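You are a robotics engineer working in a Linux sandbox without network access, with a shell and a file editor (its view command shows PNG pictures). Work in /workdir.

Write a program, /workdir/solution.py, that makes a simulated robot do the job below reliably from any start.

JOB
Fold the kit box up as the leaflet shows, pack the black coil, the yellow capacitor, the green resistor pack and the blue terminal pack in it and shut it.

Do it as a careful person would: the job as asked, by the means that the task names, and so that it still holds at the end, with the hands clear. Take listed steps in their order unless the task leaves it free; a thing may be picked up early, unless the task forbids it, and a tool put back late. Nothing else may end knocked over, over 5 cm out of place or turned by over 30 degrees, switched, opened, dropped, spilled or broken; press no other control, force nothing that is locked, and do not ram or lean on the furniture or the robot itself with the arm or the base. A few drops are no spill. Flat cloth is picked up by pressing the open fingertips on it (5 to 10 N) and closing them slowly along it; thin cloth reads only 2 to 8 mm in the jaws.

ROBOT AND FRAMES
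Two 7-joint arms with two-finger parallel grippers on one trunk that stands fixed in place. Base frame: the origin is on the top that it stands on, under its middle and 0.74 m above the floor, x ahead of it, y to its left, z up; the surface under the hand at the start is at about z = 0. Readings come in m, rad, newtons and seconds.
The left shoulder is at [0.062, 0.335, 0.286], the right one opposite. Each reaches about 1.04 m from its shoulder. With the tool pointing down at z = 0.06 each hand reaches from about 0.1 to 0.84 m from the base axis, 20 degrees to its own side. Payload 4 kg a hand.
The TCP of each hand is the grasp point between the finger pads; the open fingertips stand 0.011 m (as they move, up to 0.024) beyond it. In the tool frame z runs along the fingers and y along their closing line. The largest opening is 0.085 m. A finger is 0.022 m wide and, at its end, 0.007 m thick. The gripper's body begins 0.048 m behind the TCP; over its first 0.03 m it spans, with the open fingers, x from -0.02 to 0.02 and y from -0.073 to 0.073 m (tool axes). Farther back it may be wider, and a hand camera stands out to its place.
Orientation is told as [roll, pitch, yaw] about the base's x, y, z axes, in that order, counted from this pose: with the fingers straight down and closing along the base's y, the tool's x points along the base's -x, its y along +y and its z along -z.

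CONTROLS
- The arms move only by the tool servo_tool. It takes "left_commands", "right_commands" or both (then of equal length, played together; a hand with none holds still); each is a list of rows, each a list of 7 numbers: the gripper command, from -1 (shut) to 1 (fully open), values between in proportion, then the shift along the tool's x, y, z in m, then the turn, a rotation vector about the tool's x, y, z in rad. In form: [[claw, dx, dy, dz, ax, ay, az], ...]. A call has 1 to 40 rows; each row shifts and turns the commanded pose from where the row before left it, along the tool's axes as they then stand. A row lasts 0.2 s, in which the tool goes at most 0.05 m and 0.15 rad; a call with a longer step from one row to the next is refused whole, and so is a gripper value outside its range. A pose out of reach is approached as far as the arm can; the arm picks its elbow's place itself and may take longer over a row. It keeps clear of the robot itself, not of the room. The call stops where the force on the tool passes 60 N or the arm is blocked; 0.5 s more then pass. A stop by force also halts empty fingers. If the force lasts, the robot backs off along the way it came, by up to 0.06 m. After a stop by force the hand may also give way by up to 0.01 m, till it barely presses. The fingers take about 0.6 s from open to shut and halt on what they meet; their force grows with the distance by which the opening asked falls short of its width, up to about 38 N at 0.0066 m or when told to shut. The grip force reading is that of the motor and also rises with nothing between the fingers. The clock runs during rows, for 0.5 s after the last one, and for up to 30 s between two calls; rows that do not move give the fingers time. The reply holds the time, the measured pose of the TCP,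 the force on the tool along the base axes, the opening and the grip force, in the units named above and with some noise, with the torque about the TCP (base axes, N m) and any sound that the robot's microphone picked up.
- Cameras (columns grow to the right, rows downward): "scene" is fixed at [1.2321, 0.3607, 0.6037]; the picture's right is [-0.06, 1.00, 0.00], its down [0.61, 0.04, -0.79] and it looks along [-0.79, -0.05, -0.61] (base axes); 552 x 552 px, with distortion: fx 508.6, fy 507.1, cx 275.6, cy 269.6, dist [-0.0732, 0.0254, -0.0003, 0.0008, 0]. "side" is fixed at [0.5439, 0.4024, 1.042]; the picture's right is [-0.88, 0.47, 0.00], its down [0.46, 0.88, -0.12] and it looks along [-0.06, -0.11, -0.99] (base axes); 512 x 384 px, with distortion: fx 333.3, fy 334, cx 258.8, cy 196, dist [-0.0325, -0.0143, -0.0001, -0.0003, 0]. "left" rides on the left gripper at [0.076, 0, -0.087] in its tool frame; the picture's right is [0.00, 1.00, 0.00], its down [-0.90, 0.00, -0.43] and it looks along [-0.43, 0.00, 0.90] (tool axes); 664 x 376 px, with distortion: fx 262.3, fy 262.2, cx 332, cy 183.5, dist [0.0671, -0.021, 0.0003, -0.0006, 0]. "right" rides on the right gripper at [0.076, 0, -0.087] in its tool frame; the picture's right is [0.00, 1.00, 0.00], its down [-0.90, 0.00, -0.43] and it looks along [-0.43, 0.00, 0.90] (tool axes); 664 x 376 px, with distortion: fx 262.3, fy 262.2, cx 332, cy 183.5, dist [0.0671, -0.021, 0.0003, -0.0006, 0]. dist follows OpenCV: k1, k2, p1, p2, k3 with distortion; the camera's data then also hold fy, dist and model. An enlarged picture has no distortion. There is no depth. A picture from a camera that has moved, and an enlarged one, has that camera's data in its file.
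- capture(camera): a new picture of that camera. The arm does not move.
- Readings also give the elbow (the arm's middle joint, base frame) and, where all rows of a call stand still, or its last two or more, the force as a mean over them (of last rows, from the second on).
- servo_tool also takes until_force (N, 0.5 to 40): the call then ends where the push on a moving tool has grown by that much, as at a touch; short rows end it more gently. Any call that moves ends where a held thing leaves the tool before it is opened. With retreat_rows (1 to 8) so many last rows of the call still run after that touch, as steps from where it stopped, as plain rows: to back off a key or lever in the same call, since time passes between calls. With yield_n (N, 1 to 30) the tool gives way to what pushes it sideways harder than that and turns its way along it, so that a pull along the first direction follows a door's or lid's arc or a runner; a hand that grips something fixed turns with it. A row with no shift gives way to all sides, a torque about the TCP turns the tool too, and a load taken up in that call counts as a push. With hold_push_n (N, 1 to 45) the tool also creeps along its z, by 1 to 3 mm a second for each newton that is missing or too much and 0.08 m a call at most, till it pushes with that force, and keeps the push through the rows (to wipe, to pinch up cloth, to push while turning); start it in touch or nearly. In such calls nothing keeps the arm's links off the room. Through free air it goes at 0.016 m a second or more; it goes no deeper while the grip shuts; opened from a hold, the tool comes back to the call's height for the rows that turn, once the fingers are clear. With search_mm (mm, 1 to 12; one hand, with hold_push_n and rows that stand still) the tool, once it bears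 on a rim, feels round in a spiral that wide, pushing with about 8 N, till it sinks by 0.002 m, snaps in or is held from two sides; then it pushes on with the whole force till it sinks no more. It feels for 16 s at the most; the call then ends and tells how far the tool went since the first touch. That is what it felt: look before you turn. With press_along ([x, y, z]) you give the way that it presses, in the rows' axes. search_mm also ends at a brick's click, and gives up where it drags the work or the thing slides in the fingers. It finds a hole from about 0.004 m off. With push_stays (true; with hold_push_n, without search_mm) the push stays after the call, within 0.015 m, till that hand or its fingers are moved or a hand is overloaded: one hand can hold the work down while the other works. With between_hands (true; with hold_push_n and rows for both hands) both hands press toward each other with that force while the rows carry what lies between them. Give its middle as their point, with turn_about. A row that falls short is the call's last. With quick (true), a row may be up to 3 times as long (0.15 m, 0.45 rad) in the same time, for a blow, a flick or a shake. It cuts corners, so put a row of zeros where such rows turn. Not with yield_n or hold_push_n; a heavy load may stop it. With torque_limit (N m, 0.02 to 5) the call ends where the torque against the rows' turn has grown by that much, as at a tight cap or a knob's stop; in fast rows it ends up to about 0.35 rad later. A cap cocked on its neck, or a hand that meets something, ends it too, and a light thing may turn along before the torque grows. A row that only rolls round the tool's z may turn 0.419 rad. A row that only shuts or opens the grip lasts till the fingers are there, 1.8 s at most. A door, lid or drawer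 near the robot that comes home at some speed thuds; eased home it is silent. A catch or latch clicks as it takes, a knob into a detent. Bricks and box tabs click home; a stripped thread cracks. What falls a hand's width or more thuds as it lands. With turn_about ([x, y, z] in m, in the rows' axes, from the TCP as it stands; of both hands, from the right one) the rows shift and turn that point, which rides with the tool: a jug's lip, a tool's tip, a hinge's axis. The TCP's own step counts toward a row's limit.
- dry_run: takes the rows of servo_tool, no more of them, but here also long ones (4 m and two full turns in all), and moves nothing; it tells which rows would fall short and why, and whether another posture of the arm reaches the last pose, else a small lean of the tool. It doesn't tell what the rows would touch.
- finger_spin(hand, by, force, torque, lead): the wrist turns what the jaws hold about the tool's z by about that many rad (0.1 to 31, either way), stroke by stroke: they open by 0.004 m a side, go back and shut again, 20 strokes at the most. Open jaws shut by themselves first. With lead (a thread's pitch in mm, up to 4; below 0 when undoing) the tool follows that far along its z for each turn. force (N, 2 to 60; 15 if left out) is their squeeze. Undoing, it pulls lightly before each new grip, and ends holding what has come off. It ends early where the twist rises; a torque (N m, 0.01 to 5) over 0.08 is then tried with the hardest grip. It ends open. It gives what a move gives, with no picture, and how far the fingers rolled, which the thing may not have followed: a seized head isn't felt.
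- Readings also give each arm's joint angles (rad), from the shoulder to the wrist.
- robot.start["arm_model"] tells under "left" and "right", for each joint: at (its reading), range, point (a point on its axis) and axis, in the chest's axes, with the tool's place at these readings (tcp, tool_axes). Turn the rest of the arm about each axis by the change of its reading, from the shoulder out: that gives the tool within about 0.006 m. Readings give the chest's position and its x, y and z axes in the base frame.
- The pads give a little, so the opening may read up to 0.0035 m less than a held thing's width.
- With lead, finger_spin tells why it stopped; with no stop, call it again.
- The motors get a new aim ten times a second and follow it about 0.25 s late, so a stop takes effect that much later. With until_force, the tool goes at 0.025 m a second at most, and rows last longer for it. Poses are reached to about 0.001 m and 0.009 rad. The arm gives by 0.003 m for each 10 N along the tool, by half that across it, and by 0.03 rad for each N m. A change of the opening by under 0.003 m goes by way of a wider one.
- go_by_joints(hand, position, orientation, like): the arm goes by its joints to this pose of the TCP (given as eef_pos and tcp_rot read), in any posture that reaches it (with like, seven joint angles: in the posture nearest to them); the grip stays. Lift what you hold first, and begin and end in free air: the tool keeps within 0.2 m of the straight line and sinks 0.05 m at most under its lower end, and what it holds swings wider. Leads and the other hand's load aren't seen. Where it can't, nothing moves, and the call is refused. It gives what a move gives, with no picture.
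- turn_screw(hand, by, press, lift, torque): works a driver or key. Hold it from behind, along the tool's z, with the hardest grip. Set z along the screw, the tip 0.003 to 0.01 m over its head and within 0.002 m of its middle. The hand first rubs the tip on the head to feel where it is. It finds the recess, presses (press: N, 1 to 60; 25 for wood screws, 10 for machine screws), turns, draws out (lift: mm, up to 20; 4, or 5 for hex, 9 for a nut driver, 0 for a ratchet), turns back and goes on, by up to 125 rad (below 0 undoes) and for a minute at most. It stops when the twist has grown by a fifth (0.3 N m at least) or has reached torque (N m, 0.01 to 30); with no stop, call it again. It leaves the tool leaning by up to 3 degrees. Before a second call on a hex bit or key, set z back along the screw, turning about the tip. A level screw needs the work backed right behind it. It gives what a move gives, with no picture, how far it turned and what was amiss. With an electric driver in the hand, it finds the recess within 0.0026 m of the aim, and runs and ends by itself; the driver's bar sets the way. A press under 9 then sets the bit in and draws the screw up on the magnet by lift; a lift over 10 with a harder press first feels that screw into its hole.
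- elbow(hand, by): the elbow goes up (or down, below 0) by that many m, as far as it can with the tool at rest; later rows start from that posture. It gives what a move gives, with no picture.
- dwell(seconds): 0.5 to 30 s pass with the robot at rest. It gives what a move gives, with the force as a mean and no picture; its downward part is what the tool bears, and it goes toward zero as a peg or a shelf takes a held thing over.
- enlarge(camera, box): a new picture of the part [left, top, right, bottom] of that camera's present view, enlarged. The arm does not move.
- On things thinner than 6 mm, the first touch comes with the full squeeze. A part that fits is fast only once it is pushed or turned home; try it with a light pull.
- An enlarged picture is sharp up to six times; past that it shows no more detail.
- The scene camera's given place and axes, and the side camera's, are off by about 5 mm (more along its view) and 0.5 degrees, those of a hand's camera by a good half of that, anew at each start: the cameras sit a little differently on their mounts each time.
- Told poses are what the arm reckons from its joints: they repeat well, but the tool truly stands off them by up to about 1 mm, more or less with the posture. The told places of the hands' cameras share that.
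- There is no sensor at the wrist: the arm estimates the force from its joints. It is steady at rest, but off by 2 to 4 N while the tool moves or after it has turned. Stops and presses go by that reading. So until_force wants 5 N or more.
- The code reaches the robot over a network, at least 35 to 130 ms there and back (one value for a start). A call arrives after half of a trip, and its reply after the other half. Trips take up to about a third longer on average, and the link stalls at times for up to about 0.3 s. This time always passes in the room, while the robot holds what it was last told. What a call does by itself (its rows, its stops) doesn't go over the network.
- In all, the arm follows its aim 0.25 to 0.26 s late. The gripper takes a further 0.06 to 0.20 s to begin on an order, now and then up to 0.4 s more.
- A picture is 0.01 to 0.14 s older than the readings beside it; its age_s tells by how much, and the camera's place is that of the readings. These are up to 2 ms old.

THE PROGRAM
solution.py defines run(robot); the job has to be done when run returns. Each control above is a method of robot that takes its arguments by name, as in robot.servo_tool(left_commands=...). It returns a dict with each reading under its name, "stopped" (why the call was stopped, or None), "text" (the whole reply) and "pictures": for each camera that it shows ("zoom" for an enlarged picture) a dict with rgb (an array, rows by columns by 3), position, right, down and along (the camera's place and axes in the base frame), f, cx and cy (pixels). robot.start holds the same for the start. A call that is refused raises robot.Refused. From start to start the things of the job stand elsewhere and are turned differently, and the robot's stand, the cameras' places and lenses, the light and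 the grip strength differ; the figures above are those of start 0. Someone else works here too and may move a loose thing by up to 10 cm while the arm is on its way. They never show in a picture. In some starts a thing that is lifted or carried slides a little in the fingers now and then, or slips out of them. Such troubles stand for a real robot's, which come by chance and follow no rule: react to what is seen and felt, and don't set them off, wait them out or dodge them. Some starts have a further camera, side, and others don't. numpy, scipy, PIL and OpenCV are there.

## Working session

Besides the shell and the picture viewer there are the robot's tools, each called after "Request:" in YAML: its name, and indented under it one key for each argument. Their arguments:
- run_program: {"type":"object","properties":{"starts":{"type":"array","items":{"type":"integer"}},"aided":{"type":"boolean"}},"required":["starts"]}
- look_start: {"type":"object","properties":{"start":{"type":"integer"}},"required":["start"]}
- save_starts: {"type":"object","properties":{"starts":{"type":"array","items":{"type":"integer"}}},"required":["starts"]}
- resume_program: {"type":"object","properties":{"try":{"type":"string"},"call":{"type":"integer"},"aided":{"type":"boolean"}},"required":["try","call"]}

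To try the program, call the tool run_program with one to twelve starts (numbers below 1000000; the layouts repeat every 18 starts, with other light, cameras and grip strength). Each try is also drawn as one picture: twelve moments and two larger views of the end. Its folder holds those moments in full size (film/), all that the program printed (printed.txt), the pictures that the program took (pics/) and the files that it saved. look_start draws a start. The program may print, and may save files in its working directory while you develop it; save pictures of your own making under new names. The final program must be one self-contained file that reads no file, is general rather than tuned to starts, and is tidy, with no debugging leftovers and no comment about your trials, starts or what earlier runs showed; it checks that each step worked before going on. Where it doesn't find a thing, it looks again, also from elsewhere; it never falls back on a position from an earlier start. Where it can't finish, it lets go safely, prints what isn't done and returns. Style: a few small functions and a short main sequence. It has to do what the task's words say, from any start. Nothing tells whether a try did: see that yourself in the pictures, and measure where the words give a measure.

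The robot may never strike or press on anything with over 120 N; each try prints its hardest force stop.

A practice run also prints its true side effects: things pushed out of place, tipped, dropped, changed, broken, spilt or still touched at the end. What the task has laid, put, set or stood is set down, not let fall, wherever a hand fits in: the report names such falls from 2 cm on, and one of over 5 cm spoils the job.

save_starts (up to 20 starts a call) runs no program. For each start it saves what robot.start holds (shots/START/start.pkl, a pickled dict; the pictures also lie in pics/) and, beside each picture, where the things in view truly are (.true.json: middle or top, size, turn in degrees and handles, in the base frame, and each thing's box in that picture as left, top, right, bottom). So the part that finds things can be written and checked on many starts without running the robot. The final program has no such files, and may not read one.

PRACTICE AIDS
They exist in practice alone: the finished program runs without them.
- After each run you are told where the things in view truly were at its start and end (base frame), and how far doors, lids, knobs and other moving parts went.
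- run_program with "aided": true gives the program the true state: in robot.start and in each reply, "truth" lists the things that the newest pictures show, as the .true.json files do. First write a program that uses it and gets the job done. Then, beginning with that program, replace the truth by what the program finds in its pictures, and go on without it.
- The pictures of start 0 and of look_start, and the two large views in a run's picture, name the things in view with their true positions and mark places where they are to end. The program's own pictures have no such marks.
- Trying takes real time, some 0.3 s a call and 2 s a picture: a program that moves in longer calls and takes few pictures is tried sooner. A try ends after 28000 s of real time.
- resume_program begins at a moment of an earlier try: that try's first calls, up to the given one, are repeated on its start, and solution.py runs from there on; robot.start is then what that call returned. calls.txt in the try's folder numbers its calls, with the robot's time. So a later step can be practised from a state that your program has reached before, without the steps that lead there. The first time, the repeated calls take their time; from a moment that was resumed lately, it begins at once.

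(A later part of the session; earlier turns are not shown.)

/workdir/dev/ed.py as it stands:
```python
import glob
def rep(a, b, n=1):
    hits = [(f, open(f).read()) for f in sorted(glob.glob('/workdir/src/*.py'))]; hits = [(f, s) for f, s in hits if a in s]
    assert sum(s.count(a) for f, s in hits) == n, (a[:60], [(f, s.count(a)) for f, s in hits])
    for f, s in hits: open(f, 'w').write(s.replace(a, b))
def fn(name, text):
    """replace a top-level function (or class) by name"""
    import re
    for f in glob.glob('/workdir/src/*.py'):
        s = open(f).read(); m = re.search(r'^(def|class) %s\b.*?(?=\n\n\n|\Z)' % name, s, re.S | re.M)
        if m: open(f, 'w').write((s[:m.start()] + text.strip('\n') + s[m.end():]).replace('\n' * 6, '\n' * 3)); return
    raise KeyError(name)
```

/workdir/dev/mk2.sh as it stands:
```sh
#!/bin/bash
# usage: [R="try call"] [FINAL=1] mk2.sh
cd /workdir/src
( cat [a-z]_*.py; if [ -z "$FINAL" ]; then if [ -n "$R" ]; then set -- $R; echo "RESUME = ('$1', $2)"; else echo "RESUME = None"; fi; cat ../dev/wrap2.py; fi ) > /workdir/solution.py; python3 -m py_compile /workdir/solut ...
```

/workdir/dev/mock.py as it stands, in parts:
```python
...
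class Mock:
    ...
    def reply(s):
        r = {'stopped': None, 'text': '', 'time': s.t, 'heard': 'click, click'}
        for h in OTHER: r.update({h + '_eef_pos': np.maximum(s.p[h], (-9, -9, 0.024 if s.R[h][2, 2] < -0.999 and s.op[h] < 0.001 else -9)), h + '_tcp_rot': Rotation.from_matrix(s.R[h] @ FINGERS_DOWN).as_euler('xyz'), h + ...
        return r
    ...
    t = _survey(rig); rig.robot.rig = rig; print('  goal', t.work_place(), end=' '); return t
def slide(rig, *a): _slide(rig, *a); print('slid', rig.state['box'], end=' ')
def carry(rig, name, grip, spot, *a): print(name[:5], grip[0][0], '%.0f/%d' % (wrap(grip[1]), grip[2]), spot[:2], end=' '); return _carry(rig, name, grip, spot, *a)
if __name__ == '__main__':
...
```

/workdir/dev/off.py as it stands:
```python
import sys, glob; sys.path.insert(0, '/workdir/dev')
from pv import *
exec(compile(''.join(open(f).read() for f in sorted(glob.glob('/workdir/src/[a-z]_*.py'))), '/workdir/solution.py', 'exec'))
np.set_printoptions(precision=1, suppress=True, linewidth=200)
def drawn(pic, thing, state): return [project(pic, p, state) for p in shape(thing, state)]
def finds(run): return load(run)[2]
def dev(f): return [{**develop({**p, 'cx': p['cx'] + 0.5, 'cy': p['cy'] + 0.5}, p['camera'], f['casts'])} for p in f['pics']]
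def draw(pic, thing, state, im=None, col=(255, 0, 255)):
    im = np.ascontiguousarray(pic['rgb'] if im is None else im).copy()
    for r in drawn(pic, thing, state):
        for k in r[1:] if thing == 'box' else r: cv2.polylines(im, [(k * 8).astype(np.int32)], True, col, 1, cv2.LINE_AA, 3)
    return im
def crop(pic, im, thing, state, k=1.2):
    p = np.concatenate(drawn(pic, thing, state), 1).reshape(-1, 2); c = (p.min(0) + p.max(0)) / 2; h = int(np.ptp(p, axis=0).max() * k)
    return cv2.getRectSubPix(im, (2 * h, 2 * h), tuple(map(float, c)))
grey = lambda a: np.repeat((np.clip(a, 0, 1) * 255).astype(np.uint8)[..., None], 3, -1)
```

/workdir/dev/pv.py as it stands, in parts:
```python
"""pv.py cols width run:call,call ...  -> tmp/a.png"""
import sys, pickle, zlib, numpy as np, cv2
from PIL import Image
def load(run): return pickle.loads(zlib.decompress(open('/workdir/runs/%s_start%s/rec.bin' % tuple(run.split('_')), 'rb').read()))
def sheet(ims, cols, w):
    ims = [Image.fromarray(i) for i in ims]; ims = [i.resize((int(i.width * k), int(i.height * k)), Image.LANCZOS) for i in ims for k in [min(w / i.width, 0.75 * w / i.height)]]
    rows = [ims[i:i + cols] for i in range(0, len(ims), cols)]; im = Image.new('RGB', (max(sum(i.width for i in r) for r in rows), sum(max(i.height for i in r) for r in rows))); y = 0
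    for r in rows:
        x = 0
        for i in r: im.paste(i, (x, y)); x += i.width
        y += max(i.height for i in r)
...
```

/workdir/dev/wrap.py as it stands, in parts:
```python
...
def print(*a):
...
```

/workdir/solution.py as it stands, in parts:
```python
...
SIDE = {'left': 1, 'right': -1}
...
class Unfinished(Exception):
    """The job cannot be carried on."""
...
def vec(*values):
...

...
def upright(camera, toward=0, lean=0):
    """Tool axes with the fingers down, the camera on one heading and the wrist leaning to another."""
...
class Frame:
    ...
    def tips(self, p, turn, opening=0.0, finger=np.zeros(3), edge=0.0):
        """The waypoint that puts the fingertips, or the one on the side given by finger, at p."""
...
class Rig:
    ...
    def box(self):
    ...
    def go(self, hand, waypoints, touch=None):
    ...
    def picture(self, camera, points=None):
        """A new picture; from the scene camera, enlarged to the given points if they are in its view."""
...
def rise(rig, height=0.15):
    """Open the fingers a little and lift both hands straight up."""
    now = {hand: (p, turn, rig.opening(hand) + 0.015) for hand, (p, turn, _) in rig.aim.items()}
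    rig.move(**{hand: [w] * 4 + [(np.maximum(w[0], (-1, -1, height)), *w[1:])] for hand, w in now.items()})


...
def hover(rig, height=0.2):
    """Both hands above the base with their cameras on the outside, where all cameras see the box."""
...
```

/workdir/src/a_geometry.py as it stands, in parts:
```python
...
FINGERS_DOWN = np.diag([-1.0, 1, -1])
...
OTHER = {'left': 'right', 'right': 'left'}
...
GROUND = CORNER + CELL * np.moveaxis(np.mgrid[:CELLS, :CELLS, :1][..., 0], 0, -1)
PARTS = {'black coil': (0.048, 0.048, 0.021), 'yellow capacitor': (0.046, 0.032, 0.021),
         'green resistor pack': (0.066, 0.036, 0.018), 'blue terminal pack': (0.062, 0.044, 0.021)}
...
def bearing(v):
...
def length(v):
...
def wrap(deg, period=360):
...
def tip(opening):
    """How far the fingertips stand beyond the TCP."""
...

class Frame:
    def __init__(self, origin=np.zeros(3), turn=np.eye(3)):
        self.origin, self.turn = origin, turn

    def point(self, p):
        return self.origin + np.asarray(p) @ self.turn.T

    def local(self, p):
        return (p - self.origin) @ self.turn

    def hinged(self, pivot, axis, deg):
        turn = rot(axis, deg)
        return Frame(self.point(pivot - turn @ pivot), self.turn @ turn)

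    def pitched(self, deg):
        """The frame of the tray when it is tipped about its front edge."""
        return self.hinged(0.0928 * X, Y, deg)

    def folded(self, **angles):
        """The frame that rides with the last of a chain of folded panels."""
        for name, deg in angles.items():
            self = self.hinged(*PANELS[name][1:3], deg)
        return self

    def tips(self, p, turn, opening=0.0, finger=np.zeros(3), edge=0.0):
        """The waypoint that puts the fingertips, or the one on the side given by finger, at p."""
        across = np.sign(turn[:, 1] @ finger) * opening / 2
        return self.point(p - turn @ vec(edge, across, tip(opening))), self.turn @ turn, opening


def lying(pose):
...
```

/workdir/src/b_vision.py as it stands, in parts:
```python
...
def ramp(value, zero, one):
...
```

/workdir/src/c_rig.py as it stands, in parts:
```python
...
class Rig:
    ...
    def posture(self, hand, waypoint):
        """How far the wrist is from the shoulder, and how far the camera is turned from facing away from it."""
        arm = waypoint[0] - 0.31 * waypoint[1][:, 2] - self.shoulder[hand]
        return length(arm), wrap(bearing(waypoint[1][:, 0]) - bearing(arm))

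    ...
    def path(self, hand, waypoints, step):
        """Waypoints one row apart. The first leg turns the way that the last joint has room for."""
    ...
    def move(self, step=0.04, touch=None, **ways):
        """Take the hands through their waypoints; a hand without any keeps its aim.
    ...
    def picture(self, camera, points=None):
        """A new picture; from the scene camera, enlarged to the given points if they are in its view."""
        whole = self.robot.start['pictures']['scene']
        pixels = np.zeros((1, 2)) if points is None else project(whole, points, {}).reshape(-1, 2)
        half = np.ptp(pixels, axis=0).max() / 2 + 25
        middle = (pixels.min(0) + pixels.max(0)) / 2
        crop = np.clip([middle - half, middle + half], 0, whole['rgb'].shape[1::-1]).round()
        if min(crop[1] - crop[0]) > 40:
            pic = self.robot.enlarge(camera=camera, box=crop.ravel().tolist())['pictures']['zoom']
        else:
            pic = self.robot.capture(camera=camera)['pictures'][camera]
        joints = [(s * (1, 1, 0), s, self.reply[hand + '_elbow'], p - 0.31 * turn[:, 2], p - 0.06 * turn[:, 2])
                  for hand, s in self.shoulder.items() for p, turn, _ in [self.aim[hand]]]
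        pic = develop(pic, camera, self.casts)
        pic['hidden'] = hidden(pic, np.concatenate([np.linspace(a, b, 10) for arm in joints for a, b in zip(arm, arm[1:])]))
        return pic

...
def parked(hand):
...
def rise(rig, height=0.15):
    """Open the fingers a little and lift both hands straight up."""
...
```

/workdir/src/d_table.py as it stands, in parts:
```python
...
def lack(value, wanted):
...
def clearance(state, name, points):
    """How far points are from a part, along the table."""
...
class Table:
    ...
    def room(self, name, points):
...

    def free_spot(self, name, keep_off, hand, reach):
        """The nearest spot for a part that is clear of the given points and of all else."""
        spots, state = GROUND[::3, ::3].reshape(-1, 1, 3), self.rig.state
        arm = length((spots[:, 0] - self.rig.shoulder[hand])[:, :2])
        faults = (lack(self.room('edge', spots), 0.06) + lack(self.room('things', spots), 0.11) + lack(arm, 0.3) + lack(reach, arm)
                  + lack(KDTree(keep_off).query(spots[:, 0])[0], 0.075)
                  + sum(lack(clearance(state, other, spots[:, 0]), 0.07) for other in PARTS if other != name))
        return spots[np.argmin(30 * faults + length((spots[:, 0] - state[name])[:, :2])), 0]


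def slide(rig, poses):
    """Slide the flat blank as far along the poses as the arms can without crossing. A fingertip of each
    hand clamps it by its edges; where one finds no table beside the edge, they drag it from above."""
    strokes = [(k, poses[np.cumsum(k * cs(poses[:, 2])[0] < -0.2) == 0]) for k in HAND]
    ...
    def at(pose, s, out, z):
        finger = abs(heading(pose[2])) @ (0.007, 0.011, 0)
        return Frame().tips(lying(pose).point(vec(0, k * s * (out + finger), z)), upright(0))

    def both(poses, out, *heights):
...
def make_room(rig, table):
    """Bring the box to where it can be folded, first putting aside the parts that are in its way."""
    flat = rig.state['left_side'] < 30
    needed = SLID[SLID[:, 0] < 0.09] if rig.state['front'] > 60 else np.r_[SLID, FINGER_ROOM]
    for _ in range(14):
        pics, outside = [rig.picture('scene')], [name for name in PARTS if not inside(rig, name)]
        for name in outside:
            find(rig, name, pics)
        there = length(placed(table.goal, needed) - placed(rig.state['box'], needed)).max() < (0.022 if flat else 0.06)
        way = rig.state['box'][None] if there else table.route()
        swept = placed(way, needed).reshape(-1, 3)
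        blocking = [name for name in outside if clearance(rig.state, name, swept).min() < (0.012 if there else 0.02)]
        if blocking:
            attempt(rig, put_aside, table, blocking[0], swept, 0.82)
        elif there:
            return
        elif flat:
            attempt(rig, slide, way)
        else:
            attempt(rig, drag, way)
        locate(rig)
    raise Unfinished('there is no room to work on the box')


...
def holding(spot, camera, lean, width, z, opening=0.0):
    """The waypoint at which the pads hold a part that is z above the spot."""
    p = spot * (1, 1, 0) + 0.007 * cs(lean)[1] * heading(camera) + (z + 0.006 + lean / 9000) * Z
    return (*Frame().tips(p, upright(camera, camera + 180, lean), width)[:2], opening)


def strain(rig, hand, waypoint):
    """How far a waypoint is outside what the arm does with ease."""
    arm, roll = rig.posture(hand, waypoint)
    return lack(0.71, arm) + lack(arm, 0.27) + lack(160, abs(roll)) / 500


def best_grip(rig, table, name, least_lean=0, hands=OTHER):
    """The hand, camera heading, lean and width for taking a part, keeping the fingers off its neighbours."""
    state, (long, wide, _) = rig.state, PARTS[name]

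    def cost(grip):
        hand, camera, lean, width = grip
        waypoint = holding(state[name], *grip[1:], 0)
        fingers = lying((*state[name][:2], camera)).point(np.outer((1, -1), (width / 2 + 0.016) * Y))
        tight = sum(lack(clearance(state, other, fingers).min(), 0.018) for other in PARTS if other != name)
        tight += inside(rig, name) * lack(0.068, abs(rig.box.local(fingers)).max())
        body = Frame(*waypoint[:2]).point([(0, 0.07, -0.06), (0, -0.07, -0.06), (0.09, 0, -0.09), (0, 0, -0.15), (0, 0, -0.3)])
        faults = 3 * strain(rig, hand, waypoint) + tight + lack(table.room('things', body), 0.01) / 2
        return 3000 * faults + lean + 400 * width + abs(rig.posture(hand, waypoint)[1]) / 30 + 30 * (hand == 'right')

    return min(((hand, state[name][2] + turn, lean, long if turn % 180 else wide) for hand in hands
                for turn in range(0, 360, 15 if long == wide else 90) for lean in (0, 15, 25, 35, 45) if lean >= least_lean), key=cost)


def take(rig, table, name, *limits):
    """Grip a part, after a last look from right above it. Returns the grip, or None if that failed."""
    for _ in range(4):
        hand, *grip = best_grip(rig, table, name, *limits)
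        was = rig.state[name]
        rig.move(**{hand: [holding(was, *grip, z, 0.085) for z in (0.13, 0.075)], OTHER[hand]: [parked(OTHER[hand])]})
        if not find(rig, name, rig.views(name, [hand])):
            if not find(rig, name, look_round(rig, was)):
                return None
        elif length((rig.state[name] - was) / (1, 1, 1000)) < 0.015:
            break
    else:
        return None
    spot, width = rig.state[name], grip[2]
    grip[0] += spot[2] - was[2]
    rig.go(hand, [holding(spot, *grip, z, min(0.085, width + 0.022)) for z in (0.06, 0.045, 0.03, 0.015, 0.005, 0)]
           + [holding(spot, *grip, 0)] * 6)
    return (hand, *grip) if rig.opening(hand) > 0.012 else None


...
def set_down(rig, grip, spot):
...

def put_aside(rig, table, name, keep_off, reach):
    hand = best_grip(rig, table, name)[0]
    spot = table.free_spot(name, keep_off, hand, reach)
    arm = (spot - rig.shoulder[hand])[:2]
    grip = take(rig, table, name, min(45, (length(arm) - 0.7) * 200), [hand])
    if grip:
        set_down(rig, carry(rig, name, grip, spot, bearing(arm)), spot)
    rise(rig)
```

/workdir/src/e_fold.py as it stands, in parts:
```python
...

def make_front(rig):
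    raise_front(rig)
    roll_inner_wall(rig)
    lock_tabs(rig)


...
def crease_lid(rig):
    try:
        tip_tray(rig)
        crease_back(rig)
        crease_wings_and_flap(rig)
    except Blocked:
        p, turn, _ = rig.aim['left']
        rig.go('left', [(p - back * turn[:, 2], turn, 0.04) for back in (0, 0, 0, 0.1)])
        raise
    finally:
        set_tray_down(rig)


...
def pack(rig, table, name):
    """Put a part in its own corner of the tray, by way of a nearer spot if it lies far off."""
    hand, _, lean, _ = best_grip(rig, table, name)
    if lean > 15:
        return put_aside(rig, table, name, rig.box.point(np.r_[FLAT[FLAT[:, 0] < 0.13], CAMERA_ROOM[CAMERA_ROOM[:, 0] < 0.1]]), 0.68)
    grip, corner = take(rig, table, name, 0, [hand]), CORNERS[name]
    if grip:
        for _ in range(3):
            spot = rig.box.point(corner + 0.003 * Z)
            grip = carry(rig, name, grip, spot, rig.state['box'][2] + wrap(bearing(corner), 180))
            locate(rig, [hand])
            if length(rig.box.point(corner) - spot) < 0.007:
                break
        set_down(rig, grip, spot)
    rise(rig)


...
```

```bash
cd /workdir/src; PYTHONPATH=../dev python3 - <<'E'
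from ed import *
fn('lock_tabs','''def lock_tabs(rig):
    """Pinch the inner wall home, with both hands if one is too weak, and press on it till its tabs click in."""
    def wall(hand, *ways):
        turn = upright(-90) if hand == 'right' else upright(90, 90, 12)
        rig.go(hand, [rig.box.tips(vec(u, SIDE[hand] * 51, z) / 1000, turn, opening / 1000)
                      for u, z, opening, rows in ways for _ in range(rows)])

    clicks = rig.clicks
    for _ in range(3):
        wall('right', (83, 6, 20, 2), (86, 6, 12, 2), (88, 6, 0, 5))
        if rig.opening('right') > 0.0105:
            rig.go('left', [rig.box.tips(vec(0.088, 0.09, 0.1), upright(90, 90, 12), 0.038)])
            wall('left', (88, 70, 38, 2), (88, 8, 38, 1), (88, 8, 0, 8), (88, 8, 30, 4), (88, 80, 30, 1))
        if rig.opening('right') < 0.0105:
            wall('right', (88, 7, 30, 4), (88, 66, 30, 2), (87, 66, 0, 4), (87, 55, 0, 1), (86, 46, 0, 1), (84, 37, 0, 2))
            for depth in (34, 31, 28):
                if rig.clicks == clicks:
                    wall('right', (84, depth, 0, 2))
            wall('right', (87, 55, 0, 1), (88, 80, 0, 1))
            if rig.clicks > clicks:
                return
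            wall('right', (85, 70, 40, 4), (82, 30, 40, 1))
        wall('right', (81, 6, 29, 4))
    raise Unfinished('the tabs of the inner wall did not click in')
''')
E
cd ..; R="040_start53 133" dev/mk2.sh; cat >> solution.py <<'E'
_lt = lock_tabs
def lock_tabs(rig):
    _lt(rig); rig.picture('right'); raise Unfinished('test')
E
python3 dev/pv.py 3 600 040_53:121,122,123 >/dev/null; ls runs/040_start53/film
```

```text
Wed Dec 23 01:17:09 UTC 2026
00_0s.png
01_30s.png
02_48s.png
03_68s.png
04_87s.png
05_103s.png
06_125s.png
07_145s.png
08_174s.png
09_205s.png
10_232s.png
11_279s.png
```

Request:
resume_program:
  try: "040_start53"
  call: 133
  aided: true

```text
start 53: the program ran to its end; ended at 298 s after 23 calls; force stops 0; side effects: kit front is still touched; kit inner is still touched; picture: runs/041_start53/film.png
truly, at the start (base frame, m): kit box middle [0.5, 0.187, 0.002], turned 58.0 degrees; black coil middle [0.738, 0.192, 0.011], turned -125.0 degrees; kit box inside top [0.499, 0.188, 0.003], turned 58.0 degrees; yellow capacitor middle [0.818, 0.229, 0.011], turned -68.0 degrees; green resistor pack middle [0.761, 0.088, 0.009], turned -79.0 degrees; blue terminal pack middle [0.835, 0.062, 0.011], turned 114.0 degrees; leaflet middle [0.34, -0.135, 0.133], turned -164.0 degrees; kit box left side middle [0.442, 0.091, 0.002], turned to 0.0 degrees (shut 90.0, open 0.0); kit box right back ear middle [0.459, 0.343, 0.002], turned to 0.0 degrees (shut 90.0, open 0.0); kit box right lid wing middle [0.355, 0.395, 0.002], turned to 0.0 degrees (shut 90.0, open 0.0); kit box left front ear middle [0.542, 0.03, 0.002], turned to -0.0 degrees (shut 90.0, open 0.0); kit box left back ear middle [0.342, 0.152, 0.002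], turned to 0.0 degrees (shut 90.0, open 0.0); kit box back wall middle [0.4, 0.248, 0.002], turned to -0.0 degrees (shut 90.0, open 0.0); kit box right side middle [0.559, 0.282, 0.002], turned to 0.0 degrees (shut 90.0, open 0.0); kit box lid middle [0.305, 0.306, 0.002], turned to 0.0 degrees (shut 90.0, open 0.0); kit box lid flap middle [0.213, 0.363, 0.002], turned to 0.0 degrees (shut 90.0, open 0.0)
truly, at the end (base frame, m): kit box middle [0.505, 0.234, 0.095], turned 66.0 degrees; black coil middle [0.751, 0.316, 0.011], turned -119.0 degrees; kit box inside top [0.503, 0.235, 0.096], turned 66.0 degrees; yellow capacitor middle [0.818, 0.229, 0.011], turned -68.0 degrees; green resistor pack middle [0.753, 0.0, 0.009], turned -26.0 degrees; blue terminal pack middle [0.835, 0.062, 0.011], turned 114.0 degrees; kit box left front ear middle [0.565, 0.157, 0.147], turned to 89.2 degrees (shut 90.0, open 0.0); kit box right front ear middle [0.61, 0.26, 0.111], turned to 89.2 degrees (shut 90.0, open 0.0); kit box inner wall middle [0.571, 0.22, 0.139], turned to 80.1 degrees (shut 90.0, open 0.0); kit box front wall middle [0.592, 0.206, 0.128], turned to 86.4 degrees (shut 90.0, open 0.0); kit box wall top middle [0.592, 0.216, 0.154], turned to 52.7 degrees (shut 90.0, open 0.0); kit box left side middle [0.472, 0.165, 0.146], turned to 86.2 degrees (shut 90.0, open 0.0); kit box right side middle [0.54, 0.318, 0.092], turned to 86.2 degrees (shut 90.0, open 0.0); kit box left back ear middle [0.398, 0.225, 0.131], turned to 83.2 degrees (shut 90.0, open 0.0); kit box right back ear middle [0.444, 0.329, 0.094], turned to 82.1 degrees (shut 90.0, open 0.0); kit box back wall middle [0.397, 0.277, 0.083], turned to -2.8 degrees (shut 90.0, open 0.0)
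truly, parts that move: kit box left side turns from 90 (shut) to 0 (open) degrees: 0 at the start, 0 to 90.7 on the way, 86.2 at the end; kit box right back ear turns from 90 (shut) to 0 (open) degrees: 0 at the start, -8.2 to 83.4 on the way, 82.1 at the end; kit box right lid wing turns from 90 (shut) to 0 (open) degrees: 0 at the start, 0 to 0 on the way, 0 at the end; kit box left front ear turns from 90 (shut) to 0 (open) degrees: -0 at the start, -9.6 to 110.2 on the way, 89.2 at the end; kit box left back ear turns from 90 (shut) to 0 (open) degrees: 0 at the start, -9.6 to 84.6 on the way, 83.2 at the end; kit box back wall turns from 90 (shut) to 0 (open) degrees: -0 at the start, -2.8 to 0.6 on the way, -2.8 at the end; kit box right side turns from 90 (shut) to 0 (open) degrees: 0 at the start, 0 to 88.8 on the way, 86.2 at the end; kit box lid turns from 90 (shut) to 0 (open) degrees: 0 at the start, -0.1 to 0 on the way, -0.1 at the end
Stopped: the tabs of the inner wall did not click in. Not done: lock the front wall, crease the lid, pack the parts, shut the box.
```

```bash
cd /workdir; cut -c1-140 runs/041_start53/log.txt | head -18; grep -E "see box|box\(" runs/040_start53/log.txt | cut -c1-110 | sed -n 1,40p | awk 'NR%3==0'; python3 - <<'E'
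import sys; sys.path.insert(0,'/workdir/dev')
from off import *
for run,ns in (('040_53',(131,132,133,134)),('041_53',(134,135,136,137))):
    s,c,_=load(run)
    for n in ns:
        r=c[n-1][2]; T={t['name']:t for t in r['truth']}; b=T['kit box']; F=lying((*b['centre'][:2],b['yaw']-90))
        turn=Rotation.from_euler('xyz', r['right_tcp_rot']).as_matrix() @ FINGERS_DOWN
        print(n,F.local(vec(*r['right_eef_pos'])+turn[:,2]*tip(r['right_opening']))*1000,r['right_opening'],r['right_gripper_force'],vec(*r['right_contact_force'])@F.turn,[(k[8:],T[k]['now']) for k in T if k[8:] in ('front wall','wall top','inner wall')], np.degrees(r['right_joint angles']))
E
```

```text
[133] 250s wall:2 L0 F0,-0,-1 R0 F-4,-7,29 | 
[134] 261s wall:2 L0 F-0,-0,-1 R0 F-5,-8,31 | inner=108
[135] 262s wall:2 L0 F-0,-0,-1 R0 F-6,-10,35 | box(497,247,2 y-23 t0)
[136] 263s wall:2 L0 F-0,-0,-1 R0 F-7,-10,38 | 
[137] 265s wall:2 L0 F0,0,-1 R0 F-2,-0,2 | 
[138] 266s wall:2 L0 F-0,0,-2 R40 F-2,0,3 | 
[139] 268s wall:2 L0 F0,-0,-2 R29 F-1,-0,2 | 
[140] 270s wall:2 L0 F0,-0,-2 R9 F-2,-0,3 | box(496,244,2 y-24 t0) inner=111
[141] 274s wall:2 L0 F1,0,-1 R9 F-2,-0,2 | box(489,246,20 y-23 t10)
[142] 275s wall:2 L0 F0,1,-1 R10 F-2,0,3 | 
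[143] 276s wall:2 L0 F0,0,-1 R9 F-2,-0,2 | box(490,246,16 y-23 t9)
[144] 277s wall:2 L0 F0,0,-2 R9 F-3,0,4 | 
[145] 278s wall:2 L0 F0,0,-1 R9 F-2,0,2 | box(495,244,64 y-23 t9) back=-3
[146] 280s wall:2 L0 F1,-0,-1 R40 F-1,-1,3 | box(502,244,2 y-23 t0) inner=80 top=55 rs=87 back=0
[147] 281s wall:2 L0 F1,0,-1 R30 F-0,-0,4 | box(499,245,2 y-23 t0) inner=91 top=66
[148] 284s wall:2 L0 F1,-0,-1 R9 F-1,0,2 | inner=113
[149] 288s wall:2 L0 F1,-0,-1 R9 F-2,0,2 | box(490,247,20 y-23 t10)
[150] 289s wall:2 L0 F1,-0,-1 R9 F-1,-0,3 | 
[14]    see box [80 93 93 78 85 90] err 1.6 -1.3 -0.1  
[44]    see box [90 84 80] err 1.8 -1.7 0.1  
[59]    see box [78 61 48] err 1.6 -1.9 -0.3  
[74] 135s hook:8 L53 F-3,3,26 R0 F-0,0,3 | box(492,234,2 y-23 t0)
[87] 155s hook:8 L53 F-1,4,25 R0 F-2,-0,2 | box(495,237,2 y-23 t0) rs=20
[105]    see box [83 78 82] err 2.3 -1.4 -0.1 rs 77/74 
[123]    see box [84 57 79] err 1.5 -0.3 -0.3 ls 67/74 
[138] 262s over:2 L0 F-0,-0,-1 R14 F-1,-2,2 | box(494,246,19 y-23 t7) inner=108 rs=88 back=3
[141] 266s over:2 L0 F0,0,-1 R30 F-1,-0,2 | box(498,244,2 y-23 t0) inner=92 top=66
[145] 275s over:2 L0 F0,1,-1 R41 F-1,0,3 | box(504,243,4 y-23 t2) inner=81 top=57 back=2
131 [ 79.  -60.4   3.6] 0.0299 1.0 [-1.6 -0.6  3.4] [('inner wall', 72.1), ('front wall', 88.4), ('wall top', 85.4)] [  52.3   70.3   26.1   39.2  -25.3   74.8 -149.2]
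132 [ 89.6 -58.6   3.3] 0.0092 16.7 [-1.1 -1.2  3. ] [('front wall', 90.0), ('inner wall', 110.3), ('wall top', 69.8)] [  51.7   70.4   26.    38.8  -25.3   74.6 -148.7]
133 [ 88.3 -59.5  55.2] 0.0 18.1 [-1.1 -8.3 28.6] [('wall top', 70.0), ('inner wall', 108.4), ('front wall', 89.8)] [  51.6   67.1   26.5   36.4  -24.2   79.6 -149.8]
134 [ 90.2 -58.5  77.3] 0.0 17.9 [-1.2 -0.5  3.6] [('wall top', 69.7), ('inner wall', 108.7), ('front wall', 89.8)] [  50.8   66.8   26.4   32.6  -23.9   84.  -150.4]
134 [ 88.4 -58.7  54.9] 0.0 17.7 [-1.5 -9.6 31.2] [('wall top', 70.3), ('inner wall', 107.6), ('front wall', 89.7)] [  51.6   67.3   26.4   36.   -24.2   79.7 -149.8]
135 [ 88.8 -59.5  54.9] 0.0 17.7 [ -2.1 -11.7  35.3] [('wall top', 70.4), ('inner wall', 107.5), ('front wall', 89.7)] [  51.6   67.3   26.4   36.   -24.2   79.7 -149.8]
136 [ 88.9 -59.3  54.8] 0.0 17.9 [ -2.6 -11.6  38.4] [('wall top', 70.5), ('inner wall', 107.3), ('front wall', 89.7)] [  51.6   67.2   26.4   36.4  -24.2   79.4 -149.7]
137 [ 91.2 -57.7  77.3] 0.0 17.8 [-1.6 -1.3  2.5] [('wall top', 69.9), ('inner wall', 107.7), ('front wall', 89.7)] [  50.8   66.9   26.3   32.4  -23.9   84.2 -150.5]
```

```bash
cd /workdir; cat > tmp/lk.py <<'E'
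import sys; sys.path.insert(0,'/workdir/dev')
from off import *
for run in sys.argv[1:]:
    s,c,_=load(run)
    ns=[i+1 for i,x in enumerate(c) if not isinstance(x[2],str) and 'click' in str(x[2].get('heard'))][:1] or [133]
    for n in [ns[0]-1,ns[0]]:
        r=c[n-1][2]; T={t['name']:t for t in r['truth']}; b=T['kit box']; F=lying((*b['centre'][:2],b['yaw']-90))
        turn=Rotation.from_euler('xyz', r['right_tcp_rot']).as_matrix() @ FINGERS_DOWN
        print(run,n,F.local(vec(*r['right_eef_pos'])+turn[:,2]*tip(r['right_opening']))*1000,r['right_opening'],'%.0f'%r['right_gripper_force'],(vec(*r['right_contact_force'])@F.turn).round(),[T['kit box '+k]['now'] for k in ('front wall','wall top','inner wall') if 'kit box '+k in T], np.degrees(turn[:,2]@F.turn)[:2],end=' || ' if n<ns[0] else '\n')
E
python3 tmp/lk.py 040_53 040_36 040_37 040_47 040_52 038_4 038_6 038_7 038_8 038_12 038_15 036_17 | sed 's/  */ /g'
```

```text
040_53 132 [ 89.6 -58.6 3.3] 0.0092 17 [-1. -1. 3.] [90.0, 69.8, 110.3] [ 0. -0.2] || 040_53 133 [ 88.3 -59.5 55.2] 0.0 18 [-1. -8. 29.] [89.8, 70.0, 108.4] [ 0.5 -0. ]
040_36 130 [ 88. -60.3 6.1] 0.0093 25 [ 2. 1. -1.] [89.9, 71.4, 108.8] [ 0.3 -0.2] || 040_36 131 [ 86.1 -60.1 54.2] 0.0 22 [ 2. -4. 21.] [89.5, 82.0, 97.1] [0.7 0.1]
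040_37 104 [ 88.3 -56.4 9.4] 0.0092 25 [ 1. 2. -0.] [90.0, 72.6, 107.6] [0.1 0.2] || 040_37 105 [ 87. -55. 53.2] 0.0 22 [-1. -3. 18.] [89.5, 81.3, 97.8] [0.8 0.6]
040_47 113 [ 88.9 -54.8 7.3] 0.0091 22 [0. 1. 6.] [89.9, 72.3, 107.9] [0.1 0.2] || 040_47 114 [ 88.2 -55.3 53.7] 0.0 15 [-2. -6. 25.] [89.5, 85.1, 94.1] [0.3 0.2]
040_52 104 [ 88.4 -55.6 7.6] 0.0091 30 [ 0. -1. 4.] [89.9, 72.3, 107.9] [0.1 0.1] || 040_52 105 [ 88.6 -56.4 53.8] 0.0 28 [-1. -6. 24.] [89.5, 84.2, 95.0] [0.7 0.2]
038_4 124 [ 88.3 -56.3 7.8] 0.0092 43 [-1. 1. 4.] [89.9, 72.8, 107.5] [0. 0.1] || 038_4 125 [ 89. -56.9 52.9] 0.0 34 [-1. -5. 21.] [89.5, 81.5, 97.6] [0.3 0.3]
038_6 149 [ 88.7 -58.9 6.2] 0.0092 20 [-3. 3. 2.] [89.9, 73.0, 107.2] [-0.1 0. ] || 038_6 150 [ 88.3 -58.8 53.5] 0.0 11 [-4. -3. 23.] [89.5, 83.9, 95.3] [0.6 0.4]
038_7 112 [ 89.2 -59.4 7.1] 0.0092 26 [-3. 1. 3.] [90.0, 72.1, 108.1] [-0. 0.2] || 038_7 113 [ 89.3 -59.4 53.7] 0.0 28 [-2. -4. 23.] [89.5, 83.9, 95.2] [0.7 0.2]
038_8 89 [ 87.9 -55.7 7. ] 0.0094 30 [-1. 1. 3.] [89.9, 72.1, 108.1] [-0.2 0.1] || 038_8 90 [ 88.7 -55.5 53.6] 0.0 27 [-0. -3. 22.] [89.5, 84.5, 94.7] [0.6 0.4]
038_12 100 [ 88.3 -60.2 5.7] 0.0091 33 [-0. 1. -0.] [89.9, 71.3, 108.9] [0. 0.] || 038_12 101 [ 87.3 -60.5 53.8] 0.0 24 [-3. -5. 20.] [89.5, 82.2, 96.9] [0.5 0.2]
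038_15 95 [ 88. -57.4 9.7] 0.0091 31 [-0. -1. 0.] [90.0, 71.5, 108.7] [0.1 0.4] || 038_15 96 [ 87.4 -57.5 53.7] 0.0 20 [-1. -9. 22.] [89.5, 81.5, 97.6] [0.8 0.6]
036_17 98 [ 86.7 -56. 8.5] 0.0092 36 [-2. -2. 6.] [90.0, 71.6, 108.6] [0.1 0.3] || 036_17 99 [ 87.6 -56.6 53.9] 0.0 34 [-1. -8. 21.] [89.5, 81.5, 97.6] [0.7 0.4]
```

```bash
cd /workdir/src; PYTHONPATH=../dev python3 - <<'E'
from ed import *
fn('lock_tabs','''def lock_tabs(rig):
    """Pinch the inner wall home, with both hands if one is too weak. The right hand then holds it there
    lightly while the left presses on it till its tabs click in."""
    def wall(hand, *ways):
        turn = upright(-90) if hand == 'right' else upright(90, 90, 12)
        rig.go(hand, [rig.box.tips(vec(u, SIDE[hand] * 51, z) / 1000, turn, opening / 1000)
                      for u, z, opening, rows in ways for _ in range(rows)])

    clicks = rig.clicks
    rig.go('left', [rig.box.tips(vec(0.088, 0.09, 0.1), upright(90, 90, 12))])
    for depth in (46, 44, 42):
        wall('right', (83, 6, 20, 2), (86, 6, 12, 2), (88, 6, 0, 5))
        if rig.opening('right') > 0.0105:
            wall('left', (88, 70, 38, 4), (88, 8, 38, 1), (88, 8, 0, 8), (88, 8, 30, 4), (88, 70, 30, 1))
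        if rig.opening('right') < 0.0105:
            wall('right', (88, 6, 9, 2))
            wall('left', (87, 70, 0, 4), (87, 58, 0, 1), (87, 52, 0, 1), (87, depth, 0, 2))
            wall('left', (87, 70, 0, 1))
            if rig.clicks > clicks:
                return wall('right', (88, 7, 30, 4), (88, 80, 30, 1))
        wall('right', (81, 6, 29, 4))
    raise Unfinished('the tabs of the inner wall did not click in')
''')
rep('''    """Open the fingers a little and lift both hands straight up."""
    now = {hand: (p, turn, rig.opening(hand) + 0.015) for''','''    """Open the fingers and lift both hands straight up."""
    now = {hand: (p, turn, max(0.06, rig.opening(hand) + 0.015)) for''')
rep('''    rig.go('left', [rig.box.tips(vec(0.088, 0.09, 0.1), upright(90, 90, 12))])
    for depth''','''    rig.go('left', [rig.box.tips(vec(0.088, 0.09, 0.1), upright(90, 90, 12))])
    for depth''')
E
cd ..; R="040_start53 131" dev/mk2.sh; cat >> solution.py <<'E'
_lt = lock_tabs
def lock_tabs(rig):
    _lt(rig); hover(rig); raise Unfinished('test')
E
```

```text
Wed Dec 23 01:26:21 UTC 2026
```

Request:
resume_program:
  try: "040_start53"
  call: 131
  aided: true

```text
start 53: the program ran to its end; ended at 271 s after 8 calls; force stops 0; side effects: none; picture: runs/042_start53/film.png
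truly, at the start (base frame, m): kit box middle [0.5, 0.187, 0.002], turned 58.0 degrees; black coil middle [0.738, 0.192, 0.011], turned -125.0 degrees; kit box inside top [0.499, 0.188, 0.003], turned 58.0 degrees; yellow capacitor middle [0.818, 0.229, 0.011], turned -68.0 degrees; green resistor pack middle [0.761, 0.088, 0.009], turned -79.0 degrees; blue terminal pack middle [0.835, 0.062, 0.011], turned 114.0 degrees; leaflet middle [0.34, -0.135, 0.133], turned -164.0 degrees; kit box left side middle [0.442, 0.091, 0.002], turned to 0.0 degrees (shut 90.0, open 0.0); kit box right back ear middle [0.459, 0.343, 0.002], turned to 0.0 degrees (shut 90.0, open 0.0); kit box right lid wing middle [0.355, 0.395, 0.002], turned to 0.0 degrees (shut 90.0, open 0.0); kit box left front ear middle [0.542, 0.03, 0.002], turned to -0.0 degrees (shut 90.0, open 0.0); kit box left back ear middle [0.342, 0.152, 0.002], turned to 0.0 degrees (shut 90.0, open 0.0); kit box back wall middle [0.4, 0.248, 0.002], turned to -0.0 degrees (shut 90.0, open 0.0); kit box right side middle [0.559, 0.282, 0.002], turned to 0.0 degrees (shut 90.0, open 0.0); kit box lid middle [0.305, 0.306, 0.002], turned to 0.0 degrees (shut 90.0, open 0.0); kit box lid flap middle [0.213, 0.363, 0.002], turned to 0.0 degrees (shut 90.0, open 0.0)
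truly, at the end (base frame, m): kit box middle [0.497, 0.246, 0.002], turned 66.0 degrees; black coil middle [0.751, 0.316, 0.011], turned -119.0 degrees; kit box inside top [0.495, 0.247, 0.003], turned 66.0 degrees; yellow capacitor middle [0.818, 0.229, 0.011], turned -68.0 degrees; green resistor pack middle [0.753, 0.0, 0.009], turned -26.0 degrees; blue terminal pack middle [0.835, 0.062, 0.011], turned 114.0 degrees; kit box left side middle [0.462, 0.166, 0.027], turned to 88.8 degrees (shut 90.0, open 0.0); kit box right side middle [0.531, 0.326, 0.027], turned to 88.8 degrees (shut 90.0, open 0.0); kit box right back ear middle [0.436, 0.337, 0.028], turned to 82.4 degrees (shut 90.0, open 0.0); kit box left front ear middle [0.555, 0.158, 0.028], turned to 89.6 degrees (shut 90.0, open 0.0); kit box wall top middle [0.578, 0.211, 0.053], turned to 80.3 degrees (shut 90.0, open 0.0); kit box right front ear middle [0.601, 0.264, 0.028], turned to 89.6 degrees (shut 90.0, open 0.0); kit box inner wall middle [0.574, 0.212, 0.029], turned to 98.8 degrees (shut 90.0, open 0.0); kit box left back ear middle [0.389, 0.229, 0.028], turned to 83.6 degrees (shut 90.0, open 0.0); kit box front wall middle [0.581, 0.209, 0.027], turned to 89.5 degrees (shut 90.0, open 0.0); kit box back wall middle [0.389, 0.293, 0.002], turned to 0.0 degrees (shut 90.0, open 0.0)
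truly, parts that move: kit box left side turns from 90 (shut) to 0 (open) degrees: 0 at the start, 0 to 90.7 on the way, 88.8 at the end; kit box right back ear turns from 90 (shut) to 0 (open) degrees: 0 at the start, -8.2 to 83.4 on the way, 82.4 at the end; kit box right lid wing turns from 90 (shut) to 0 (open) degrees: 0 at the start, 0 to 0 on the way, 0 at the end; kit box left front ear turns from 90 (shut) to 0 (open) degrees: -0 at the start, -9.6 to 110.2 on the way, 89.6 at the end; kit box left back ear turns from 90 (shut) to 0 (open) degrees: 0 at the start, -9.6 to 84.6 on the way, 83.6 at the end; kit box back wall turns from 90 (shut) to 0 (open) degrees: -0 at the start, -1.8 to 0.2 on the way, 0 at the end; kit box right side turns from 90 (shut) to 0 (open) degrees: 0 at the start, 0 to 88.8 on the way, 88.8 at the end; kit box lid turns from 90 (shut) to 0 (open) degrees: 0 at the start, -0.1 to 0 on the way, -0.1 at the end
Stopped: test. Not done: lock the front wall, crease the lid, pack the parts, shut the box.
```

```bash
cd /workdir; cut -c1-170 runs/042_start53/log.txt | head -18; python3 tmp/lk.py 042_53
```

```text
REPLAY MISMATCH 40 servo_tool servo_tool
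[131] 244s roll_inner_wall:12 L0 F0,-1,-1 R30 F-2,0,3 | 
[132] 256s lock_tabs:9 L0 F0,-0,0 R30 F-1,0,2 | 
[133] 259s wall:2 L0 F0,-1,1 R9 F-2,-1,1 | inner=108 top=72
[134] 260s wall:2 L0 F0,-0,0 R9 F-2,-1,1 | 
[135] 263s wall:2 L0 F-4,1,17 R10 F0,-0,0 heard:click, click | top=81 inner=100
[136] 263s wall:2 L0 F1,0,-1 R10 F-2,-1,2 | 
[137] 266s wall:2 L0 F1,-0,-1 R30 F-1,-1,2 | 
[138] 269s hover:4 L85 F0,0,-2 R85 F-1,0,2 | 
[139] 271s rise:3 L85 F0,0,-2 R85 F-1,0,2 | 
042_53 134 [ 89.9 -58.5   3. ] 0.0092 2 [-1. -1.  1.] [89.9, 72.8, 107.3] [-0.2 -0.3] || 042_53 135 [ 89.4 -58.8   3. ] 0.0095 3 [ 0. -0.  0.] [89.6, 80.8, 99.6] [-0.3 -0.2]
```

```bash
cd /workdir/src; PYTHONPATH=../dev python3 - <<'E'
from ed import *
rep('''    clicks = rig.clicks
    rig.go('left', [rig.box''','''    rig.go('left', [rig.box''')
rep("for depth in (46, 44, 42):","for depth in (45, 42, 39):")
rep("            if rig.clicks > clicks:","            if rig.clicks:")
rep('''def make_front(rig):
''','''def make_front(rig):
    rig.clicks = 0
''')
rep('''        return Frame().tips(lying(pose).point(vec(0, k * s * (out + finger), z)), upright(0))
''','''        p = lying(pose).point(vec(0, k * s * (out + finger), z))
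        return Frame().tips(p + 0.011 * X, upright(0, 0, 30 * ramp(p[0], 0.33, 0.12)), edge=0.011)
''')
fn('parked','''def parked(hand, work=np.zeros(3)):
    """Up and out of the way of the other hand's work."""
    s = SIDE[hand]
    return Frame().tips(vec(0.36, s * max(0.3, s * work[1] + 0.24), 0.36), upright(s * 60), 0.085)
''')
fn('strain','''def strain(rig, hand, waypoint):
    """How far a waypoint is outside what the arm does with ease and clear of the trunk."""
    arm, roll = rig.posture(hand, waypoint)
    trunk = length(np.linspace(rig.shoulder[hand], wrist(waypoint), 30)[:, :2]).min()
    return lack(0.71, arm) + lack(arm, 0.26) + lack(160, abs(roll)) / 500 + lack(trunk, 0.11)
''')
rep("arm = waypoint[0] - 0.31 * waypoint[1][:, 2] - self.shoulder[hand]","arm = wrist(waypoint) - self.shoulder[hand]")
rep('''        joints = [(s * (1, 1, 0), s, self.reply[hand + '_elbow'], p - 0.31 * turn[:, 2], p - 0.06 * turn[:, 2])
                  for hand, s in self.shoulder.items() for p, turn, _ in [self.aim[hand]]]''',
'''        joints = [(s * (1, 1, 0), s, self.reply[hand + '_elbow'], wrist(self.aim[hand]), wrist(self.aim[hand], 0.06))
                  for hand, s in self.shoulder.items()]''')
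rep('''class Frame:''','''def wrist(waypoint, behind=0.31):
    return waypoint[0] - behind * waypoint[1][:, 2]


class Frame:''')
rep("abs(rig.posture(hand, waypoint)[1]) / 30 + 30 * (hand == 'right')","abs(rig.posture(hand, waypoint)[1]) / 30 + 30 * (hand != usual)")
rep('''    state, (long, wide, _) = rig.state, PARTS[name]
''','''    state, (long, wide, _) = rig.state, PARTS[name]
    usual = 'left' if state[name][1] > -0.1 else 'right'
''')
rep("OTHER[hand]: [parked(OTHER[hand])]})","OTHER[hand]: [parked(OTHER[hand], was)]})")
rep('''                  + lack(KDTree(keep_off).query(spots[:, 0])[0], 0.075)
''','''                  + lack(KDTree(keep_off).query(spots[:, 0])[0], 0.075) + lack(SIDE[hand] * spots[:, 0, 1], across)
''')
rep('''        arm = length((spots[:, 0] - self.rig.shoulder[hand])[:, :2])
''','''        arm, across = length((spots[:, 0] - self.rig.shoulder[hand])[:, :2]), min(-0.06, SIDE[hand] * state[name][1])
''')
rep('''        p, turn, _ = rig.aim['left']
        rig.go('left', [(p - back * turn[:, 2], turn, 0.04) for back in (0, 0, 0, 0.1)])
''','''        rig.go('left', [(wrist(rig.aim['left'], back), rig.aim['left'][1], 0.04) for back in (0, 0, 0, 0.1)])
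''')
E
cd ..; dev/mk2.sh; sed -i 's/\[:14\])))/[:40])))/' dev/mock.py; python3 dev/mock.py 14 10
```

```text
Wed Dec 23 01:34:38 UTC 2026
14  goal [  0.3    0.01 -36.  ] black r -102/25 [ 0.33  -0.465] green r 126/15 [ 0.27  -0.555] blue  r -25/35 [-0.135 -0.105] slid [  0.239   0.076 -82.335] slid [  0.23   -0.061 -80.212] slid [  0.3    0.01 -36.  ] black r -25/0 [0.306 0.073] yello r -173/35 [-0.165  0.   ] yello l -56/0 [ 0.333 -0.035] green r -46/0 [0.278 0.012] blue  l -60/15 [0.377 0.033] 
    564 s, 157 calls, 132 pics, cpu 24; take right j4 143, take right j7 401, carry right j4 175, carry right j7 391, carry right j5 360, set_down right j4 175, set_down right j5 360, set_down right j7 361, rise right j4 159, rise right j5 360, rise right j7 358, hover right j4 159, hover right j5 387, hover right j7 350
10  goal [ 0.44  0.16 -4.  ] black l -1/15 [0.825 0.33 ] blue  l -1/15 [0.795 0.135] slid [  0.431   0.106 -82.162] slid [ 0.44  0.16 -4.  ] black l 0/15 [0.426 0.205] yello l 29/15 [0.505 0.123] green l -44/25 [0.675 0.06 ] green l -27/0 [0.436 0.132] blue  l -22/15 [0.51  0.198] 
    444 s, 142 calls, 122 pics, cpu 24; 
```

```bash
cd /workdir/src; PYTHONPATH=../dev python3 - <<'E'
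from ed import *
import re
s=open('d_table.py').read()
a=s.index('    def free_spot'); b=s.index('def slide')
s=s[:a]+'''    def free_spot(self, name, keep_off, hand, reach):
        """The nearest spot for a part that is clear of the given points and of all else, and handy for an arm."""
        spots, state = GROUND[::3, ::3].reshape(-1, 3), self.rig.state
        ways = np.linspace(spots, state[name] * (1, 1, 0), 10, axis=1)
        arm, across = length((spots - self.rig.shoulder[hand])[:, :2]), -SIDE[hand] * spots[:, 1]
        faults = (lack(self.room('edge', ways[:, :1]), 0.06) + lack(self.room('things', ways[:, :1]), 0.11)
                  + lack(self.room('things', ways), 0.1) + lack(KDTree(keep_off).query(spots)[0], 0.075)
                  + sum(lack(clearance(state, other, spots), 0.07) for other in PARTS if other != name)
                  + lack(arm, 0.28) + lack(reach, arm) + lack(spots[:, 0], 0.15) + lack(0.06, across) / 15)
        return spots[np.argmin(30 * faults + length(spots - ways[:, -1]))]


'''+s[b:]
open('d_table.py','w').write(s)
rep("(z + 0.006 + lean / 9000)","(z + 0.006 + abs(lean) / 9000)")
rep("def best_grip(rig, table, name, least_lean=0, hands=OTHER):","def best_grip(rig, table, name, hands=OTHER, least_lean=-30):")
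rep("for lean in (0, 15, 25, 35, 45) if","for lean in (-25, -15, 0, 15, 25, 35, 45) if")
rep("return 3000 * faults + lean + 400","return 3000 * faults + max(lean, -2 * lean) + 400")
rep("take(rig, table, name, 0, [hand])","take(rig, table, name, [hand], 0)")
rep("    if lean > 15:","    if not 0 <= lean <= 15:")
fn('put_aside','''def put_aside(rig, table, name, keep_off, reach):
    hand = best_grip(rig, table, name)[0]
    spot = table.free_spot(name, keep_off, hand, reach)
    arm = (spot - rig.shoulder[hand])[:2]
    grip = take(rig, table, name, [hand], min(45, (length(arm) - 0.7) * 200))
    if grip:
        camera = min(bearing(arm) + np.arange(-150, 151, 15),
                     key=lambda c: strain(rig, hand, holding(spot, c, *grip[2:], 0)) + abs(wrap(c - grip[1])) / 20000)
        set_down(rig, carry(rig, name, grip, spot, camera), spot)
    rise(rig)
''')
rep('''        was = rig.state[name]
        rig.move(**{hand: [holding(was, *grip, z, 0.085) for''','''        was, opening = rig.state[name], min(0.085, grip[2] + 0.022)
        rig.move(**{hand: [holding(was, *grip, z, opening) for''')
rep('''    spot, width = rig.state[name], grip[2]
''','''    spot = rig.state[name]
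''')
rep("z, min(0.085, width + 0.022)) for z in (0.06","z, opening) for z in (0.06")
E
cd ..; dev/mk2.sh; sed -i "s/'%.0f\/%d' % (wrap(grip\[1\]), grip\[2\]), spot\[:2\]/'%.0f>%.0f\/%d' % (wrap(grip[1]), wrap(a[0]), grip[2]), spot[:2]/" dev/mock.py; python3 dev/mock.py 14
```

```text
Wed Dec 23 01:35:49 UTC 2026
14  goal [  0.3    0.01 -36.  ] black r -102>-104/25 [ 0.33  -0.405] green r 126>112/15 [ 0.285 -0.51 ] blue  r 65>67/-15 [ 0.33 -0.3 ] slid [  0.239   0.076 -82.335] blue  r -23>-29/0 [ 0.21  -0.585] slid [  0.23   -0.067 -78.534] slid [  0.3    0.01 -36.  ] black r -14>-79/0 [0.306 0.073] yello r -177>154/35 [ 0.33 -0.24] yello r -26>-79/0 [ 0.332 -0.035] green r -68>11/0 [0.278 0.012] blue  r -50>11/0 [0.377 0.031] 
    531 s, 161 calls, 138 pics, cpu 28; take right j4 143, take right j7 184, carry right j4 149, carry right j7 177, take right pole overlap -4, carry right pole overlap -4, slide left j4 142, slide hands overlap -6, hover hands overlap 0, pinned right j7 212, hook right j7 181, bend_side right j7 181, hover right j7 220, hook right j4 141
```

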